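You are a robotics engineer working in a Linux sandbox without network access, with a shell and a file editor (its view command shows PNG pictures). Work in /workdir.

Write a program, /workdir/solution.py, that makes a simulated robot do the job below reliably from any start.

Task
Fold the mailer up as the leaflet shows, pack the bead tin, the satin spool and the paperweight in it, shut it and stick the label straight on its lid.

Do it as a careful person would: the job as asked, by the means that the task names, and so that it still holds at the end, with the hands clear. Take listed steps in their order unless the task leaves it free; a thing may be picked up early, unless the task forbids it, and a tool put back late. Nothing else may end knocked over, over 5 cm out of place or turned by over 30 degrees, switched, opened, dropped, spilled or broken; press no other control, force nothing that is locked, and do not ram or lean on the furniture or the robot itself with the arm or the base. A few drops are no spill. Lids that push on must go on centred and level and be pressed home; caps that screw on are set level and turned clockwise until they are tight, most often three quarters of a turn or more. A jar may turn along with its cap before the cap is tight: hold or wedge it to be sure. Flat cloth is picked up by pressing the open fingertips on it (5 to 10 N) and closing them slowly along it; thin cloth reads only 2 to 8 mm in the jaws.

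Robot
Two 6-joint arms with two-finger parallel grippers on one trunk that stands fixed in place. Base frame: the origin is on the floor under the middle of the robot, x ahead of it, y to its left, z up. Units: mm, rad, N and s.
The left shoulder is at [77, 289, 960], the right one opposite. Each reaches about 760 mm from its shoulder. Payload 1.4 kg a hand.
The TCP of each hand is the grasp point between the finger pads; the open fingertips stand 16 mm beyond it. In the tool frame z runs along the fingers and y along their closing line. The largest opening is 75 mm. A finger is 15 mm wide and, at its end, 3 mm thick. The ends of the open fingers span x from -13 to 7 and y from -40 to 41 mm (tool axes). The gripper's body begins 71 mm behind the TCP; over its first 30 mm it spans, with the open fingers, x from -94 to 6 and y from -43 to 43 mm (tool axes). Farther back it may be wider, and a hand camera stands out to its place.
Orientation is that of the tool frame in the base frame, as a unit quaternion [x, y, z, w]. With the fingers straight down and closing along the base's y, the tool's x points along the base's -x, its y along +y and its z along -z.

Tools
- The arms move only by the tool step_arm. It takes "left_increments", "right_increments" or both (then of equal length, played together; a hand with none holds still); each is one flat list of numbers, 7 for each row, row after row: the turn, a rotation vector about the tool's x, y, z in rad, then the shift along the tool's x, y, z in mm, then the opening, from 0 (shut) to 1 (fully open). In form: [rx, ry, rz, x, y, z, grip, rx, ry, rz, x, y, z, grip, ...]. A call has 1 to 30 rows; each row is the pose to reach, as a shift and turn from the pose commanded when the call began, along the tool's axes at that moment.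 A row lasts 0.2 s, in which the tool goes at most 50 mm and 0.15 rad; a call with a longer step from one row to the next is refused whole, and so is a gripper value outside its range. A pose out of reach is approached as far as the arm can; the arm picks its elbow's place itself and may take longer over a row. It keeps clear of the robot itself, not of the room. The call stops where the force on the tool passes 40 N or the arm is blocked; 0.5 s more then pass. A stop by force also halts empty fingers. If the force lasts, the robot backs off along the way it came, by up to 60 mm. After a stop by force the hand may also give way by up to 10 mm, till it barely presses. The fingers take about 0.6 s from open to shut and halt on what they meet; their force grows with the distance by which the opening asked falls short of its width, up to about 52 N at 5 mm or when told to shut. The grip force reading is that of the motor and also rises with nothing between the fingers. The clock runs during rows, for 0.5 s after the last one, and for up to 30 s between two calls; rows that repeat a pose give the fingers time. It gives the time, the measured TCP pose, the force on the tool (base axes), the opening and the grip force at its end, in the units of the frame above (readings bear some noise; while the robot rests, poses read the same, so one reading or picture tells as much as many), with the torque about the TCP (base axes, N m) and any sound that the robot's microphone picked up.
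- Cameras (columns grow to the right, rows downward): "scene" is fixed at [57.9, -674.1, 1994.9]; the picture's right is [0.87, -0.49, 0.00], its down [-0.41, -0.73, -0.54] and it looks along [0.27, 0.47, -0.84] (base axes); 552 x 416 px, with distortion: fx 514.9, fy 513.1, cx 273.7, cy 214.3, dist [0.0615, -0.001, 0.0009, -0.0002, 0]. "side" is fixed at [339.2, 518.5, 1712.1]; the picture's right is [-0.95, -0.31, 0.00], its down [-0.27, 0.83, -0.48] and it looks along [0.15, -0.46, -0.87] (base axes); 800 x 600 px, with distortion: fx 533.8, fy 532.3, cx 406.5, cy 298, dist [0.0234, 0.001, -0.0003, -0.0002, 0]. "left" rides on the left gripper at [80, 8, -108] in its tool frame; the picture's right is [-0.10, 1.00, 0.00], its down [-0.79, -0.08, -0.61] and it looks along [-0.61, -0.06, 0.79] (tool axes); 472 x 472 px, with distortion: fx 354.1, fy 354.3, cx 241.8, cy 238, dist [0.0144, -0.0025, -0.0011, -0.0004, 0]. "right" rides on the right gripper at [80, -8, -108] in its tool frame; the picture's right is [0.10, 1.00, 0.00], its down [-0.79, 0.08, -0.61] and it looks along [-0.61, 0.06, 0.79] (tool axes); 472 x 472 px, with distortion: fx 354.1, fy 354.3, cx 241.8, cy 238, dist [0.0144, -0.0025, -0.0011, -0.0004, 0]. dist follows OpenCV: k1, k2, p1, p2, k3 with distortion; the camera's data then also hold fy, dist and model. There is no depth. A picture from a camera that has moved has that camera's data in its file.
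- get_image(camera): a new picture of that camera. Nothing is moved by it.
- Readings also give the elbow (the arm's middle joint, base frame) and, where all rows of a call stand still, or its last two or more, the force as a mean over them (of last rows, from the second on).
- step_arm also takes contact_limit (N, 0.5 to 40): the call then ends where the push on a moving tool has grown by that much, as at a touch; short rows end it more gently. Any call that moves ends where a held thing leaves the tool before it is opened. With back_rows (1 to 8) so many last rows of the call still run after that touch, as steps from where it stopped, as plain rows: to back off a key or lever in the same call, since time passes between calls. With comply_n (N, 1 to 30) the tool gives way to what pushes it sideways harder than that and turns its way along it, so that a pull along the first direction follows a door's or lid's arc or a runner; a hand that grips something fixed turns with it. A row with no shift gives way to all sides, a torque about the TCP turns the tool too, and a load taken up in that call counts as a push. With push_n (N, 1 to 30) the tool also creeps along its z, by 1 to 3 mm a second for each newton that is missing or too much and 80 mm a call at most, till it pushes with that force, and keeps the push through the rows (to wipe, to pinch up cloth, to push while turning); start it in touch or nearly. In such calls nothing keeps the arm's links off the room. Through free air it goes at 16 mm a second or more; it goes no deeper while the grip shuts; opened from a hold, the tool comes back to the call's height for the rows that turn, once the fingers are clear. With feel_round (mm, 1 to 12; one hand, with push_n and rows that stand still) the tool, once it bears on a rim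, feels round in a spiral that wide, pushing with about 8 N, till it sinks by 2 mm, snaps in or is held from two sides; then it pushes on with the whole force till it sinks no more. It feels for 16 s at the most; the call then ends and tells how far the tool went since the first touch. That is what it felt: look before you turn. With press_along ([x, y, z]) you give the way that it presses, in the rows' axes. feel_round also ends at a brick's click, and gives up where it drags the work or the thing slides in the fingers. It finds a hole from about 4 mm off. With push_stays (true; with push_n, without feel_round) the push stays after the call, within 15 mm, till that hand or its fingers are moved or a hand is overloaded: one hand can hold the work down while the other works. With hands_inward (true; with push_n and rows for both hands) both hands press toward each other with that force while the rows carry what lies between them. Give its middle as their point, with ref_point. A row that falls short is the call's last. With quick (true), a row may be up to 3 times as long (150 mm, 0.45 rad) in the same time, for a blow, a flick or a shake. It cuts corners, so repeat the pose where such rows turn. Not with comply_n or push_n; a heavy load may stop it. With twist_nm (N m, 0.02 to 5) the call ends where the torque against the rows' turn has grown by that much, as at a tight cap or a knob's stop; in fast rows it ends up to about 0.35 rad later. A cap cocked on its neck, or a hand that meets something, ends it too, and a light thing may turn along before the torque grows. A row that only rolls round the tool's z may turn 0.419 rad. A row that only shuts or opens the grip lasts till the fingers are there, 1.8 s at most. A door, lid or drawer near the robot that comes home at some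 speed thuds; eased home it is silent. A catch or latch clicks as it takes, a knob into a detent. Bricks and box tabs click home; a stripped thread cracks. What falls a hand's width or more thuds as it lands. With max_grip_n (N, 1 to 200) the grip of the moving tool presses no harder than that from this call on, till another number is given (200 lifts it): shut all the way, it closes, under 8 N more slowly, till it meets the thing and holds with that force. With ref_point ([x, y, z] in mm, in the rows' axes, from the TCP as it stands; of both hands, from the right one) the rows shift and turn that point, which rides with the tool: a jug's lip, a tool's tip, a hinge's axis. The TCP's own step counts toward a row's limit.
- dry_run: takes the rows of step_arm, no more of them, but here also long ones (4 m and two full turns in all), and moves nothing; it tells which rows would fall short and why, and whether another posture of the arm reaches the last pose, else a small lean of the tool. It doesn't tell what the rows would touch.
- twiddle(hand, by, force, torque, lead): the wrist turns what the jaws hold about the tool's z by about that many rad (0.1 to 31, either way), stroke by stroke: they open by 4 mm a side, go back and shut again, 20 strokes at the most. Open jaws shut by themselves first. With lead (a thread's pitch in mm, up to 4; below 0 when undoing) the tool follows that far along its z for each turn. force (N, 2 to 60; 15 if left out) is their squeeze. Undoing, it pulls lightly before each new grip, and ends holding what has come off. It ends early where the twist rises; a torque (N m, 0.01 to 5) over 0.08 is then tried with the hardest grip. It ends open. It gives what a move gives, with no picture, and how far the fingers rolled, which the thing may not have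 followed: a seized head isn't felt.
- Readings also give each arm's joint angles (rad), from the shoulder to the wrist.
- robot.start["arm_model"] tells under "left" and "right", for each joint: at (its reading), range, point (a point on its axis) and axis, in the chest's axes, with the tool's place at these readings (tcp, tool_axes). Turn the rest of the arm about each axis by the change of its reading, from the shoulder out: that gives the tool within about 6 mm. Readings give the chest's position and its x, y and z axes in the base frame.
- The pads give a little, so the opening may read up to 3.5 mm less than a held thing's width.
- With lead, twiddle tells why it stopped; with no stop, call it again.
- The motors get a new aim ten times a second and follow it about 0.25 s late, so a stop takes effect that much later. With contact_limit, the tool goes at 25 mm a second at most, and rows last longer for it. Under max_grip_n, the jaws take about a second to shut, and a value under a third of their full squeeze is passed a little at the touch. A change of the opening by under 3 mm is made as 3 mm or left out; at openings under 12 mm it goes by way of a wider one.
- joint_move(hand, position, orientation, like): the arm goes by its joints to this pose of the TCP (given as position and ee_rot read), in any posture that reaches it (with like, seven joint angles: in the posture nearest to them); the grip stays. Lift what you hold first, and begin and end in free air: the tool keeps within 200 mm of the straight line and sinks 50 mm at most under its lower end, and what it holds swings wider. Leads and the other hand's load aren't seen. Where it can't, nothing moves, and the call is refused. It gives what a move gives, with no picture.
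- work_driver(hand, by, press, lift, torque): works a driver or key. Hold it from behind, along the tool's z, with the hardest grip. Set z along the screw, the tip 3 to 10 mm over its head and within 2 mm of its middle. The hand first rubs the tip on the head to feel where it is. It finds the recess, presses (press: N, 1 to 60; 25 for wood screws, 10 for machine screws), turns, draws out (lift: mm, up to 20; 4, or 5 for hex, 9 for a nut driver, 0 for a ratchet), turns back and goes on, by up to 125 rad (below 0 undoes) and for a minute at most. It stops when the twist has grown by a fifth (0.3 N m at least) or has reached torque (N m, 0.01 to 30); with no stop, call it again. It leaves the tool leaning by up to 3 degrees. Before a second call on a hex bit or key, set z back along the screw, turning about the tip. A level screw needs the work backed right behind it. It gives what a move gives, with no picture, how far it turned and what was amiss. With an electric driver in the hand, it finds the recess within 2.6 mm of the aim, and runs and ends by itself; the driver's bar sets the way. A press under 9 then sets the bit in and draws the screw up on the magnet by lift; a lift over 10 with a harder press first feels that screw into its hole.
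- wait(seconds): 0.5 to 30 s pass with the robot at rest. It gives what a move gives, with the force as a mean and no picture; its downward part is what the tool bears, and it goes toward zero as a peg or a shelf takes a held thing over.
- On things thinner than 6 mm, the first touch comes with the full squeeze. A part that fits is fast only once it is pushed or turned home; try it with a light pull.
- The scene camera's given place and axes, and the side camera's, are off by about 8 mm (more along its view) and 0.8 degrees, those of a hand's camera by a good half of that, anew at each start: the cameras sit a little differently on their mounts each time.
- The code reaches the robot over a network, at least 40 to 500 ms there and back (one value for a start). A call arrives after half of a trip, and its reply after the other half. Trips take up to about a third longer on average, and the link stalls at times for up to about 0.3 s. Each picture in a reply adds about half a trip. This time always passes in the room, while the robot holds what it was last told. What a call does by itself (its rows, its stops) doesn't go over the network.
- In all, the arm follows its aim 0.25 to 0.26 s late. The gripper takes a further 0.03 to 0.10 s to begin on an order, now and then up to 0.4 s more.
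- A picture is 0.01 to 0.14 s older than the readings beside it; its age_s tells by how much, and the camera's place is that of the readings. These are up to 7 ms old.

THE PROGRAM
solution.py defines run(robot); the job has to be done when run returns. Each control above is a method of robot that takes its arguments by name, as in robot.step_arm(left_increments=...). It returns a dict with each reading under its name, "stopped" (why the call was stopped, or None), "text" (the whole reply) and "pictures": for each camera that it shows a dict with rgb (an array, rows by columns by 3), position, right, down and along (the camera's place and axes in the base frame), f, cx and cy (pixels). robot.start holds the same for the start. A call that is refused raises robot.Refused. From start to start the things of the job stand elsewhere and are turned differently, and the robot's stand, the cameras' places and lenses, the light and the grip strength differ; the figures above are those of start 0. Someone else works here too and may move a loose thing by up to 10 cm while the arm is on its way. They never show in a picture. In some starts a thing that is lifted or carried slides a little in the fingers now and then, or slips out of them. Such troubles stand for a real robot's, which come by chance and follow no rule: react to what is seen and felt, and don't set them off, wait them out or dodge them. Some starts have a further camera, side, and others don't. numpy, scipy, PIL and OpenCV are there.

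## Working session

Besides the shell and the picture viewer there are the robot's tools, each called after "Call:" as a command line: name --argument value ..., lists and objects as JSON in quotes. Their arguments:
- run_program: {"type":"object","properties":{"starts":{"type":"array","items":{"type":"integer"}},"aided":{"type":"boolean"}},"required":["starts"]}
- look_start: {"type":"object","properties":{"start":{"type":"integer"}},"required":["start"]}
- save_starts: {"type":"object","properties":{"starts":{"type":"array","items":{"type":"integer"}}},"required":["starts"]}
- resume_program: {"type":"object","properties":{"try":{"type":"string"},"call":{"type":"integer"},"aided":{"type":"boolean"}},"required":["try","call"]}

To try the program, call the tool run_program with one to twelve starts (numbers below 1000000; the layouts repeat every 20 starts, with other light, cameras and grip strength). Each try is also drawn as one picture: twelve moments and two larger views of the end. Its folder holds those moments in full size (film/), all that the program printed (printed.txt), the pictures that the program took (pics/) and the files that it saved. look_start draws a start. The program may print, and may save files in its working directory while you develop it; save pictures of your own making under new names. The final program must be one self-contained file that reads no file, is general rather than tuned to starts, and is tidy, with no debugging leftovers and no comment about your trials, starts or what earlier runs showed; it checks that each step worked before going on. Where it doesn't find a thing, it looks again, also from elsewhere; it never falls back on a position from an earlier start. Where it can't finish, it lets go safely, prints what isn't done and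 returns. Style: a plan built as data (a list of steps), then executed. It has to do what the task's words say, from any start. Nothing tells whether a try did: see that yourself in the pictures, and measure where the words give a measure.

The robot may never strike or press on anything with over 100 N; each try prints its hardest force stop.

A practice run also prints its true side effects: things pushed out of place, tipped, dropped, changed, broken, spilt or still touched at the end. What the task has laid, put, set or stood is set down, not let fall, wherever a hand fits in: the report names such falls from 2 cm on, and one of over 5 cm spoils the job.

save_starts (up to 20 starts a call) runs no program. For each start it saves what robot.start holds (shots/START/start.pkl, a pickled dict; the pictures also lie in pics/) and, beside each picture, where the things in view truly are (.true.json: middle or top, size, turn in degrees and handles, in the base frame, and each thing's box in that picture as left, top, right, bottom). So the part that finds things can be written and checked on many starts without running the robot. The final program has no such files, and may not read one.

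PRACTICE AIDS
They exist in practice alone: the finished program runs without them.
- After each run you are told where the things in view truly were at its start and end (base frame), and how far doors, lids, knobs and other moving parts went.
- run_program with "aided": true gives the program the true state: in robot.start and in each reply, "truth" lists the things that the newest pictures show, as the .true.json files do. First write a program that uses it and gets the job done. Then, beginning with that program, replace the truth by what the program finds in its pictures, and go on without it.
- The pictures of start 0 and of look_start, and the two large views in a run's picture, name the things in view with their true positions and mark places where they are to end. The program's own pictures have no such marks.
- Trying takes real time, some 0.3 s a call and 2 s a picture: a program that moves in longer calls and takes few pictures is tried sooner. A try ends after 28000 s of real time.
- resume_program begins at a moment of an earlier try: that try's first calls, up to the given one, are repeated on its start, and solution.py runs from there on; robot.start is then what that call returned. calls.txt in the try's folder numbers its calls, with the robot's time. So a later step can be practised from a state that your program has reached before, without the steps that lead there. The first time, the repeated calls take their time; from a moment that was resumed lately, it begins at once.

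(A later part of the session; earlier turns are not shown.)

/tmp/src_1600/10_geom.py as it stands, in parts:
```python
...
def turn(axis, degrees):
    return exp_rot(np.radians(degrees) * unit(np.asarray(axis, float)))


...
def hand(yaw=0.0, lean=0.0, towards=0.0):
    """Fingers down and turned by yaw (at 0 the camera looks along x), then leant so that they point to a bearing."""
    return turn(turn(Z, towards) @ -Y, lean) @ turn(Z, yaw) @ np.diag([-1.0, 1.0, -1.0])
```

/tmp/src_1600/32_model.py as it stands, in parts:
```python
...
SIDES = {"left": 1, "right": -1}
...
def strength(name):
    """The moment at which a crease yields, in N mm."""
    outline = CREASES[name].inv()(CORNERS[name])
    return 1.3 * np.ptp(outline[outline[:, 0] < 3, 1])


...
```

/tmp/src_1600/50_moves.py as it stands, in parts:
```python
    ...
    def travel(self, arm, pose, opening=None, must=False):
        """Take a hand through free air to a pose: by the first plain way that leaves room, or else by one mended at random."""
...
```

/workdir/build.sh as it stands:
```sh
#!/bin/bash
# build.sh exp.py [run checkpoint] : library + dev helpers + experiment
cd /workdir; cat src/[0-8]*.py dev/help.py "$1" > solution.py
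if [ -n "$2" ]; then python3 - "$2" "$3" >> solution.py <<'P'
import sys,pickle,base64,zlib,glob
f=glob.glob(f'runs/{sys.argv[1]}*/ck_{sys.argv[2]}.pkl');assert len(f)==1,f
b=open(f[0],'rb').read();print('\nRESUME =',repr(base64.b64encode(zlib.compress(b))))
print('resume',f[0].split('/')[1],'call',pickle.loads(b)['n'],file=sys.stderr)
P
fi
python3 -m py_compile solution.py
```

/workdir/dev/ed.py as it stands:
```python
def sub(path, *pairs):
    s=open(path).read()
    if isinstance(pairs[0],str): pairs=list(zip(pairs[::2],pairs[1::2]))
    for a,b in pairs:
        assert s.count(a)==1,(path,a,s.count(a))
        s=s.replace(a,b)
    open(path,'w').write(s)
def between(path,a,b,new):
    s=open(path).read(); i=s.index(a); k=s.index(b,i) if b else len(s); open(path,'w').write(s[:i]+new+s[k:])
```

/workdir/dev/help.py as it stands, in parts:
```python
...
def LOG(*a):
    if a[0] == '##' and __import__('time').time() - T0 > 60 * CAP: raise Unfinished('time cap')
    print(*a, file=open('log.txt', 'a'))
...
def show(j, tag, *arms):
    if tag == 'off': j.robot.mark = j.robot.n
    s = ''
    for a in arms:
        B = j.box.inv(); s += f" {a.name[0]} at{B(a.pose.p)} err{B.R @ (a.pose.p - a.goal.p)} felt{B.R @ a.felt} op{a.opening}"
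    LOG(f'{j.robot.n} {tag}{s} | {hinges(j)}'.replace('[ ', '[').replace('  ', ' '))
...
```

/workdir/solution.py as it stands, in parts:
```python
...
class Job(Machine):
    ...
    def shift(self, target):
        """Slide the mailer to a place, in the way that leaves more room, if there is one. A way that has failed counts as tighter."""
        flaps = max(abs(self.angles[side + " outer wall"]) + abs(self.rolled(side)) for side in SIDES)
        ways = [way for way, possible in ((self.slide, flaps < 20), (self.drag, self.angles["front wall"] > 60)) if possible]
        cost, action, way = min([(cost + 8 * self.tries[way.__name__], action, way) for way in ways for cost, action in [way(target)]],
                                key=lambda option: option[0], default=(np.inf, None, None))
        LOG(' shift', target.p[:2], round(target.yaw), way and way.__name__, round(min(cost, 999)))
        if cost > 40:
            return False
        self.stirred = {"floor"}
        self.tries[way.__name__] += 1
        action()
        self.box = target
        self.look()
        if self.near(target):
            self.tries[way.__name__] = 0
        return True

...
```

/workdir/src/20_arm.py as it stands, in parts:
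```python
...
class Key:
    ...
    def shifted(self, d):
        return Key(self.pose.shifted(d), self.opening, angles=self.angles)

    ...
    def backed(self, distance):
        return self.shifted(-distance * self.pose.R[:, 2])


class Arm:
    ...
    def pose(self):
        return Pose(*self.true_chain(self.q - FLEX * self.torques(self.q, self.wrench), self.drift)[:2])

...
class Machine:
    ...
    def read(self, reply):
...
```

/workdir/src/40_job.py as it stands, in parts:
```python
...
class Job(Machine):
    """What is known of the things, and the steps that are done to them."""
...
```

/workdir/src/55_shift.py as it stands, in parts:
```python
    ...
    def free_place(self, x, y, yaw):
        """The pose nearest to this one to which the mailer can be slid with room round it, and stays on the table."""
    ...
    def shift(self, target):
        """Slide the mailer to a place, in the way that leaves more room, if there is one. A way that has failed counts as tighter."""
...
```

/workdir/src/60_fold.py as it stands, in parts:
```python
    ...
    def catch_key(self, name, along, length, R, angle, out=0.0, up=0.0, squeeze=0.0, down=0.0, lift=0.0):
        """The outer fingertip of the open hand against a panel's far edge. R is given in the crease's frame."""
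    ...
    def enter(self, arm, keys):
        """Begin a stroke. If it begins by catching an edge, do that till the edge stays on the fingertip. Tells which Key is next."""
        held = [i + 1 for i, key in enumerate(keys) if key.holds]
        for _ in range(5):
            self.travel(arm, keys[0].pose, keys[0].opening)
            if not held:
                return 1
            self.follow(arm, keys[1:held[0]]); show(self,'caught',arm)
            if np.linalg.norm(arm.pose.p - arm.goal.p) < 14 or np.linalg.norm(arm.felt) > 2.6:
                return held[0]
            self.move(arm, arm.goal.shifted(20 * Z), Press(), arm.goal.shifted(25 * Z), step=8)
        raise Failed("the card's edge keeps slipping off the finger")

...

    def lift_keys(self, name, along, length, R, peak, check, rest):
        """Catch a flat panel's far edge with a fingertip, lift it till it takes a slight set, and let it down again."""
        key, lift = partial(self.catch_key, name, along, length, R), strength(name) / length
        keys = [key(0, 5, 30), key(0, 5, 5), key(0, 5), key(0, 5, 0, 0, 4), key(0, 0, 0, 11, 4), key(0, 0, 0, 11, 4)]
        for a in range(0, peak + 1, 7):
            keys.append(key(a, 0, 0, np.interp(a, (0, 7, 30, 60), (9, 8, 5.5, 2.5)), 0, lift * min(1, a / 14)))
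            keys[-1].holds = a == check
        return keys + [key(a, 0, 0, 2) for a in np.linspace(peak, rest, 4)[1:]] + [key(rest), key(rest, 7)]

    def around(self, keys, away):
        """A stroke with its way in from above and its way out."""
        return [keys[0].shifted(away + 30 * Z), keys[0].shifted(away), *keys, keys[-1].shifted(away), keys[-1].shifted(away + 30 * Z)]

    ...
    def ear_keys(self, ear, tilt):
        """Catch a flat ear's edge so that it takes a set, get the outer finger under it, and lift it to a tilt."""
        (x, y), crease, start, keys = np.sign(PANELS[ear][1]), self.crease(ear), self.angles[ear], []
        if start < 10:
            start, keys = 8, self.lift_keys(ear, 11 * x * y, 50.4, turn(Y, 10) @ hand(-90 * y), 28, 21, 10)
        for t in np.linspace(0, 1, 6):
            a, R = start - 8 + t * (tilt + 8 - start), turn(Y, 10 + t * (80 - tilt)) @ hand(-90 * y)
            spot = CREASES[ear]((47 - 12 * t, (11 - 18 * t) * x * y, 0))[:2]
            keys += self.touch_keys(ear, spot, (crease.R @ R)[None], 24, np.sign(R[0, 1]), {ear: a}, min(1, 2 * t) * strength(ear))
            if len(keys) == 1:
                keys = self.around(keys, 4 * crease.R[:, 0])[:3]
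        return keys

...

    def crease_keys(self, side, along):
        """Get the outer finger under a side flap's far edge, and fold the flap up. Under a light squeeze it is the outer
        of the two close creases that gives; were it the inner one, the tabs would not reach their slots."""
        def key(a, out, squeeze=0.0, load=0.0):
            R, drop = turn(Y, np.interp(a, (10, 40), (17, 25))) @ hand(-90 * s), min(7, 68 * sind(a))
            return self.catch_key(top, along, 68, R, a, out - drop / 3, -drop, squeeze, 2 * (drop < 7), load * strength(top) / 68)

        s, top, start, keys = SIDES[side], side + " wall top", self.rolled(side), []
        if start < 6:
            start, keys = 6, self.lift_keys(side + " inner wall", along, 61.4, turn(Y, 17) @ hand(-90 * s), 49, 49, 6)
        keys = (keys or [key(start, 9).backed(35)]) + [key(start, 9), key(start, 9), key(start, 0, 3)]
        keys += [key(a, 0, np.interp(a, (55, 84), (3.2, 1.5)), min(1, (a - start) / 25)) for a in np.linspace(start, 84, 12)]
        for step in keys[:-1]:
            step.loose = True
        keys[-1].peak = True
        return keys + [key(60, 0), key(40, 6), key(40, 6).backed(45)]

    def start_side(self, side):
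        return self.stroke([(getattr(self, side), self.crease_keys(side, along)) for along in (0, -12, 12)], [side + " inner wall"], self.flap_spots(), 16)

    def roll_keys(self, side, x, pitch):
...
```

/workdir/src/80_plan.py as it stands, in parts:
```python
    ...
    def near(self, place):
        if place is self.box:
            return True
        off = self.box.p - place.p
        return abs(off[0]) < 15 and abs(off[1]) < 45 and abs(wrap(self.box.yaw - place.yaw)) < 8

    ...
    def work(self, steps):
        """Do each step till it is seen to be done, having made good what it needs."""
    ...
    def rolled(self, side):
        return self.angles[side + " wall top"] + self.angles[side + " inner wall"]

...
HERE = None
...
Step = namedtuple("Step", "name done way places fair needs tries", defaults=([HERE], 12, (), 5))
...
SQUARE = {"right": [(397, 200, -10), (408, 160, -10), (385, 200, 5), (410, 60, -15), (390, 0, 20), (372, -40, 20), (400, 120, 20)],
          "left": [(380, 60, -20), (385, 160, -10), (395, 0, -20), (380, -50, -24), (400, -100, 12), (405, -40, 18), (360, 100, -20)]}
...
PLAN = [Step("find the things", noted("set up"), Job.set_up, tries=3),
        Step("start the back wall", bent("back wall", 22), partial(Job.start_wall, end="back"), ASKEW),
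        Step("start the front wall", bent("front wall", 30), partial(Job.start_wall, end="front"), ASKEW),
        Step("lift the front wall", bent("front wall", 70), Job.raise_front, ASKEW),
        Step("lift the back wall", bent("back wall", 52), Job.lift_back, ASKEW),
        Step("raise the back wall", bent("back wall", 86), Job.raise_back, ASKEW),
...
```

```bash
cd /workdir && export OMP_NUM_THREADS=1 OPENBLAS_NUM_THREADS=1 && python3 - <<'P'
exec(open('dev/ed.py').read())
between('src/60_fold.py','    def lift_keys(','    def around(','''    def lift_keys(self, key, squeezes, lift):
        """Catch a flat panel's far edge with a fingertip, and lift it seven degrees for each of these squeezes."""
        keys = [key(0, 5, 30), key(0, 5, 5), key(0, 5), key(0, 5, 0, 0, 4), key(0, 0, 0, 11, 4), key(0, 0, 0, 11, 4)]
        for i, squeeze in enumerate(squeezes):
            keys.append(key(7 * i, 0, 0, squeeze, 0, lift * min(1, i / 2)))
            keys[-1].holds = i == 3
        return keys

''')
sub('src/60_fold.py','''            start, keys = 8, self.lift_keys(ear, 11 * x * y, 50.4, turn(Y, 10) @ hand(-90 * y), 28, 21, 10)
''','''            start, key = 8, partial(self.catch_key, ear, 11 * x * y, 50.4, turn(Y, 10) @ hand(-90 * y))
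            keys = self.lift_keys(key, (9, 8, 7.2, 6.5, 5.7), strength(ear) / 50.4) + [key(a, 0, 0, 2) for a in (22, 16, 10)] + [key(10), key(10, 7)]
''',
'''        for _ in range(5):
            self.travel(arm, keys[0].pose, keys[0].opening)
            if not held:
                return 1
            self.follow(arm, keys[1:held[0]]); show(self,'caught',arm)
''','''        for farther in (0, 0, 0.8, 0.8, 1.6):
            self.travel(arm, keys[0].pose, keys[0].opening)
            if not held:
                return 1
            landing = [key.shifted(farther * (keys[3].pose.p - keys[4].pose.p)) for key in keys[1:4]]
            self.follow(arm, landing + keys[4:held[0]]); show(self,'caught',arm)
''')
between('src/60_fold.py','    def crease_keys(','    def start_side(','''    def crease_keys(self, side, along):
        """Fold a side flap up by its far edge, or from under it if it has a set. Under a light squeeze it is the outer of
        the two close creases that gives; were it the inner one, the tabs would not reach their slots."""
        def key(a, out=0.0, up=0.0, *forces):
            R = turn(Y, np.interp(a, (10, 40), (17, 25 if drop else 17))) @ hand(-90 * SIDES[side])
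            return self.catch_key(side + " wall top", along, np.interp(a, (0, 35), (68, 70.5)), R, a, out - drop / 3, up - drop, *forces)

        start = self.rolled(side)
        drop = 7 * (start >= 6)
        if drop:
            keys = [key(start, 9).backed(35), key(start, 9), key(start, 9), key(start, 0, 0, 3)]
            keys += [key(a, 0, 0, np.interp(a, (55, 84), (3.2, 1.5)), 0, min(1.5, (a - start) / 17)) for a in np.linspace(start, 84, 12)]
        else:
            keys = self.lift_keys(key, (9, 8, 6.8, 5.6, 4.6, 4.0, 3.7, 3.4, 3.0, 2.7, 2.4, 2.1, 1.8), 1.7)
        for step in keys[:-1]:
            step.loose = True
        keys[-1].peak = True
        return keys + [key(60), key(40, 6), key(40, 6).backed(45)]

''')
P
grep -n "def strength" -A6 src/*.py; grep -n "class Key" -A28 src/*.py
cat > dev/e3.py <<'P'

_follow = Job.follow
def follow(j, arm, keys, step=4.0):
    if len(keys) != 9 or 'wall top' not in str(keys[-1].angles): return _follow(j, arm, keys, step)
    for part in (keys[:3], keys[3:5], keys[5:7], keys[7:]) if keys[-1].holds else (keys[:2], keys[2:3], keys[3:5], keys[5:]):
        _follow(j, arm, part, step); show(j, 'a' + str([round(v) for v in part[-1].angles.values()]), arm)
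Job.follow = follow
def experiment(j):
    global JOB
    JOB = j; j.stage = 0; j.tries = Counter(j.tries)
    j.work([PLAN[0]])
    for side in ('left', 'right'):
        try: j.work([Step(f'crease the {side} side', lambda job, tries: job.rolled(side) >= 25 - 2 * tries, partial(Job.start_side, side=side), [HERE, *SQUARE[side]], 12, tries=3)])
        except (Unfinished, Failed) as e: LOG('STOP', e)
    print('END')
P
./build.sh dev/e3.py; MD=/tmp/mock1 python3 dev/mock.py 14 | tail -3; grep -v "^   call" /tmp/mock1/log.txt | tail -32 | cut -c1-150
```

```text
src/32_model.py:37:def strength(name):
src/32_model.py-38-    """The moment at which a crease yields, in N mm."""
src/32_model.py-39-    outline = CREASES[name].inv()(CORNERS[name])
src/32_model.py-40-    return 1.3 * np.ptp(outline[outline[:, 0] < 3, 1])
src/32_model.py-41-
src/32_model.py-42-
src/32_model.py-43-def rest_after(peak):
src/20_arm.py:29:class Key:
src/20_arm.py-30-    """One moment of a stroke: the fingertips' pose and opening, what they press with, the panels' angles then, and
src/20_arm.py-31-    by how many degrees the touch is aslant to the way that the panel goes."""
src/20_arm.py-32-
src/20_arm.py-33-    def __init__(self, pose, opening, press=Press(), angles=None, slant=0.0):
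src/20_arm.py-34-        self.pose, self.opening, self.press, self.angles, self.slant = pose, opening, press, angles, slant
src/20_arm.py-35-        self.holds = False          # whether the fingertip must be found to hold an edge here
src/20_arm.py-36-        self.loose = False          # whether the fingertips may pass here as they happen to
src/20_arm.py-37-        self.pinch = False          # whether the fingers are to shut here
src/20_arm.py-38-        self.firm = False           # whether the fingertips must have got here before they go on
src/20_arm.py-39-        self.peak = False           # whether the stroke has done its work here
src/20_arm.py-40-
src/20_arm.py-41-    def shifted(self, d):
src/20_arm.py-42-        return Key(self.pose.shifted(d), self.opening, angles=self.angles)
src/20_arm.py-43-
src/20_arm.py-44-    def aimed(self, off):
src/20_arm.py-45-        return Key(self.pose.shifted(off), self.opening, self.press, self.angles)
src/20_arm.py-46-
src/20_arm.py-47-    def backed(self, distance):
src/20_arm.py-48-        return self.shifted(-distance * self.pose.R[:, 2])
src/20_arm.py-49-
src/20_arm.py-50-
src/20_arm.py-51-class Arm:
src/20_arm.py-52-    """Kinematics of one arm, as its motors read them and as they truly are."""
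src/20_arm.py-53-
src/20_arm.py-54-    def __init__(self, start, name):
src/20_arm.py-55-        model = start["arm_model"][name]
src/20_arm.py-56-        chest = Pose(start["chest position"], np.array(start["chest axes"]).T)
src/20_arm.py-57-        self.name, self.side = name, 1 if name == "left" else -1
crease the right side: the hands have no room for it
END
mock 14 t 88 cpu 18 ok
## crease the right side 0 call 33
  stroke ['right inner wall'] (-inf,) () [(-23, 'stand', 1), (-23, 'stand', 0), (-23, 'stand', 2)]
  option [350. 100.] -24 inf
   pin left [15.  40.   2.2] 32.0 [-1.  0.  0.] [ 0.  0. -1.] twist 0.34 (74, 'back wall')
  stroke ['right inner wall'] (16, 0) (np.float64(17.73860952664424), 'stand') [(18, 'stand', 0), (30, 'stand', 2), (6, 'stand', 1)]
  option [347. 120.] -10 0.0
 shift [347. 120.] -10 None 999
  stroke ['right inner wall'] (-inf,) () [(-23, 'stand', 1), (-23, 'stand', 0), (-23, 'stand', 2)]
!!  crease the right side the hands have no room for it
  state Lwt=43
  look 4 call 34 box [350. 100.] -24 cpu 15 28:01
## crease the right side 1 call 34
  stroke ['right inner wall'] (-inf,) () [(-23, 'stand', 1), (-23, 'stand', 0), (-23, 'stand', 2)]
  option [350. 100.] -24 inf
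   pin left [15.  40.   2.2] 32.0 [-1.  0.  0.] [ 0.  0. -1.] twist 0.34 (74, 'back wall')
  stroke ['right inner wall'] (16, 0) (np.float64(17.742614868213252), 'stand') [(18, 'stand', 0), (30, 'stand', 2), (6, 'stand', 1)]
  option [347. 120.] -10 0.0
 shift [347. 120.] -10 None 999
  stroke ['right inner wall'] (-inf,) () [(-23, 'stand', 1), (-23, 'stand', 0), (-23, 'stand', 2)]
!!  crease the right side the hands have no room for it
  state Lwt=43
  look 5 call 35 box [350. 100.] -24 cpu 17 28:03
## crease the right side 2 call 35
   pin left [15.  40.   2.2] 32.0 [-1.  0.  0.] [ 0.  0. -1.] twist 0.34 (74, 'back wall')
  stroke ['right inner wall'] (16, 0) (np.float64(17.74662141903198), 'stand') [(18, 'stand', 0), (30, 'stand', 2), (6, 'stand', 1)]
  option [347. 120.] -10 0.0
 shift [347. 120.] -10 None 999
  stroke ['right inner wall'] (-inf,) () [(-23, 'stand', 1), (-23, 'stand', 0), (-23, 'stand', 2)]
!!  crease the right side the hands have no room for it
  state Lwt=43
  look 6 call 36 box [350. 100.] -24 cpu 19 28:05
STOP could not crease the right side
```

```bash
cd /workdir && export OMP_NUM_THREADS=1 OPENBLAS_NUM_THREADS=1 && python3 - <<'P'
exec(open('dev/ed.py').read())
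sub('src/60_fold.py','(9, 8, 6.8, 5.6, 4.6, 4.0, 3.7, 3.4, 3.0, 2.7, 2.4, 2.1, 1.8), 1.7)','(9, 8, 7, 6, 5, 4.3, 3.9, 3.6, 3.2, 2.9, 2.5, 2.2, 2), lift)',
'min(1.5, (a - start) / 17))','lift * min(1, (a - start) / 25))',
'''        start = self.rolled(side)
        drop = 7''','''        start, lift = self.rolled(side), strength(side + " wall top") / 68
        drop = 7''')
between('dev/e3.py',"    for side in ('left'","    print('END')","""    here = j.box; best = []
    for p in [(390, 60, 0), (400, 0, 0), (400, 60, -10), (400, 120, 0), (400, 20, 10), (400, -40, 10)]:
        j.box = here; j.box = place = j.free_place(*p); best.append((max(j.start_side(s)[0] for s in SIDES), len(best), place))
    j.box = here; LOG('BEST', [round(min(b[0], 99)) for b in best])
    for _ in range(2):
        if not j.near(min(best)[2]): j.shift(min(best)[2])
    for side in ('left', 'right'):
        try: j.work([Step(f'crease the {side} side', lambda job, tries: job.rolled(side) >= 25 - 2 * tries, partial(Job.start_side, side=side), [HERE], 12, tries=3)])
        except (Unfinished, Failed) as e: LOG('STOP', e)
""")
P
./build.sh dev/e3.py; MD=/tmp/mock1 python3 dev/mock.py 14 | tail -3; grep -v "^   call" /tmp/mock1/log.txt | grep -v "pin\|stroke" | tail -32 | cut -c1-150
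```

```text
crease the left side: the hands have no room for it
END
mock 14 t 53 cpu 17 ok
BEST [73, 73, 91, 73, 73, 73]
## crease the left side 0 call 3
  option [356. 108.] 2 129.1
!!  crease the left side the hands have no room for it
  state 
  look 2 call 4 box [356. 108.] 2 cpu 14 28:34
## crease the left side 1 call 4
  option [356. 108.] 2 129.0
!!  crease the left side the hands have no room for it
  state 
  look 3 call 5 box [356. 108.] 2 cpu 15 28:35
## crease the left side 2 call 5
  option [356. 108.] 2 128.9
!!  crease the left side the hands have no room for it
  state 
  look 4 call 6 box [356. 108.] 2 cpu 15 28:35
STOP could not crease the left side
## crease the right side 0 call 6
  option [356. 108.] 2 0.0
11 a[0] r at[ 0. -212.8  4.4] err[0. 0. 0.] felt[0. -0. -0.] op24.0 | 
12 a[0] r at[ 0. -207.8  4.4] err[0. 0. 0.] felt[-0.  0.  0.2] op24.0 | 
13 a[7] r at[ -0. -207.8  12.7] err[0. 0. 0.] felt[0.2 -0.7 0.3] op24.0 | 
14 a[21] r at[ -0. -204.7  29.3] err[0. 0. 0.] felt[0.2 -0.6 0.4] op24.0 | 
14 caught r at[ -0. -204.7  29.3] err[0. 0. 0.] felt[0.2 -0.6 0.4] op24.0 | 
15 a[35] r at[ -0. -197.5  44.8] err[0. 0. 0.] felt[0. -0. -0.1] op24.0 | 
16 a[42] r at[ -0. -192.2  51.5] err[0. 0. 0.] felt[-0. -0. 0.] op24.0 | 
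17 a[56] r at[ -0. -179.2  62.8] err[0. 0. 0.] felt[-0. -0. 0.] op24.0 | 
18 a[84] r at[ -0. -147.1  74.5] err[0. 0. 0.] felt[-0. -0. 0.] op24.0 | 
18 [84] r at[ -0. -147.1  74.5] err[0. 0. 0.] felt[-0. -0. 0.] op24.0 | 
19 off | 
  state Rwt=43
  look 5 call 23 box [356. 108.] 2 cpu 17 28:37
```

```bash
cd /workdir && export OMP_NUM_THREADS=1 OPENBLAS_NUM_THREADS=1 && python3 - <<'P'
exec(open('dev/ed.py').read())
between('dev/e3.py',"    here = j.box; best","    print('END')","""    import inspect, textwrap
    for side in ('right', 'left'):
        try: j.work([Step(f'crease the {side} side', lambda job, tries: job.rolled(side) >= 25 - 2 * tries, partial(Job.start_side, side=side), [HERE, *SQUARE[side]], 12, tries=3)])
        except (Unfinished, Failed) as e: LOG('STOP', e)
""")
s=open('dev/e3.py').read().replace("    import inspect, textwrap\n","")
s+='''
_shift = Job.shift
def shift(j, target):
    r = j.rolled; j.rolled = lambda side: 0
    look = j.look
    def look2(): del j.rolled; look()
    j.look = look2
    try: return _shift(j, target)
    finally: vars(j).pop('rolled', None); del j.look
Job.shift = shift
'''
open('dev/e3.py','w').write(s)
P
./build.sh dev/e3.py; for n in 14 3; do MD=/tmp/mock1 python3 dev/mock.py $n | tail -3; grep  "^##\|option\|shift\|Error\|state" /tmp/mock1/log.txt | tail -32 | cut -c1-150; done
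```

```text
AttributeError: Can't get local object 'shift.<locals>.look2'


## find the things 0 call 0
  option None None 0
  state 
## crease the right side 0 call 3
  option [356. 108.] 2 0.0
  state Rwt=43
## crease the left side 0 call 20
  option [356. 108.] 2 129.0
  option [350. 100.] -20 59.7
  option [345. 100.] -10 76.9
  option [355. 100.] -20 30.5
  option [350. 100.] -24 7.6
 shift [350. 100.] -24 slide 0
  state Rwt=43
  File "solution.py", line 2470, in shift
  File "solution.py", line 1402, in shift
AttributeError: Can't get local object 'shift.<locals>.look2'
AttributeError: Can't get local object 'shift.<locals>.look2'


## find the things 0 call 0
  option None None 0
  state 
## crease the right side 0 call 3
  option [370. 125.] 1 0.0
  state Rwt=43
## crease the left side 0 call 20
  option [370. 125.] 1 72.3
  option [360.  90.] -20 7.3
 shift [360.  90.] -20 slide 0
  state Rwt=43
  File "solution.py", line 2470, in shift
  File "solution.py", line 1402, in shift
AttributeError: Can't get local object 'shift.<locals>.look2'
```

```bash
cd /workdir && export OMP_NUM_THREADS=1 OPENBLAS_NUM_THREADS=1 && python3 - <<'P'
exec(open('dev/ed.py').read())
between('dev/e3.py',"_shift = Job.shift",None,"")
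P
./build.sh dev/e3.py; sed -i 's/(self.slide, flaps < 20)/(self.slide, flaps < 60)/' solution.py; for n in 14 3; do MD=/tmp/mock1 python3 dev/mock.py $n | tail -3; grep  "^##\|option\|shift\|Error\|state" /tmp/mock1/log.txt | tail -32 | cut -c1-150; done
```

```text
END
mock 14 t 128 cpu 10 ok
## find the things 0 call 0
  option None None 0
  state 
## crease the right side 0 call 3
  option [356. 108.] 2 0.0
  state Rwt=43
## crease the left side 0 call 20
  option [356. 108.] 2 129.0
  option [350. 100.] -20 59.7
  option [345. 100.] -10 76.9
  option [355. 100.] -20 30.5
  option [350. 100.] -24 7.6
 shift [350. 100.] -24 slide 0
  state Rwt=43
  state Lwt=43 Rwt=43
END
mock 3 t 127 cpu 7 ok
## find the things 0 call 0
  option None None 0
  state 
## crease the right side 0 call 3
  option [370. 125.] 1 0.0
  state Rwt=43
## crease the left side 0 call 20
  option [370. 125.] 1 72.3
  option [360.  90.] -20 7.3
 shift [360.  90.] -20 slide 0
  state Rwt=43
  state Lwt=43 Rwt=43
```

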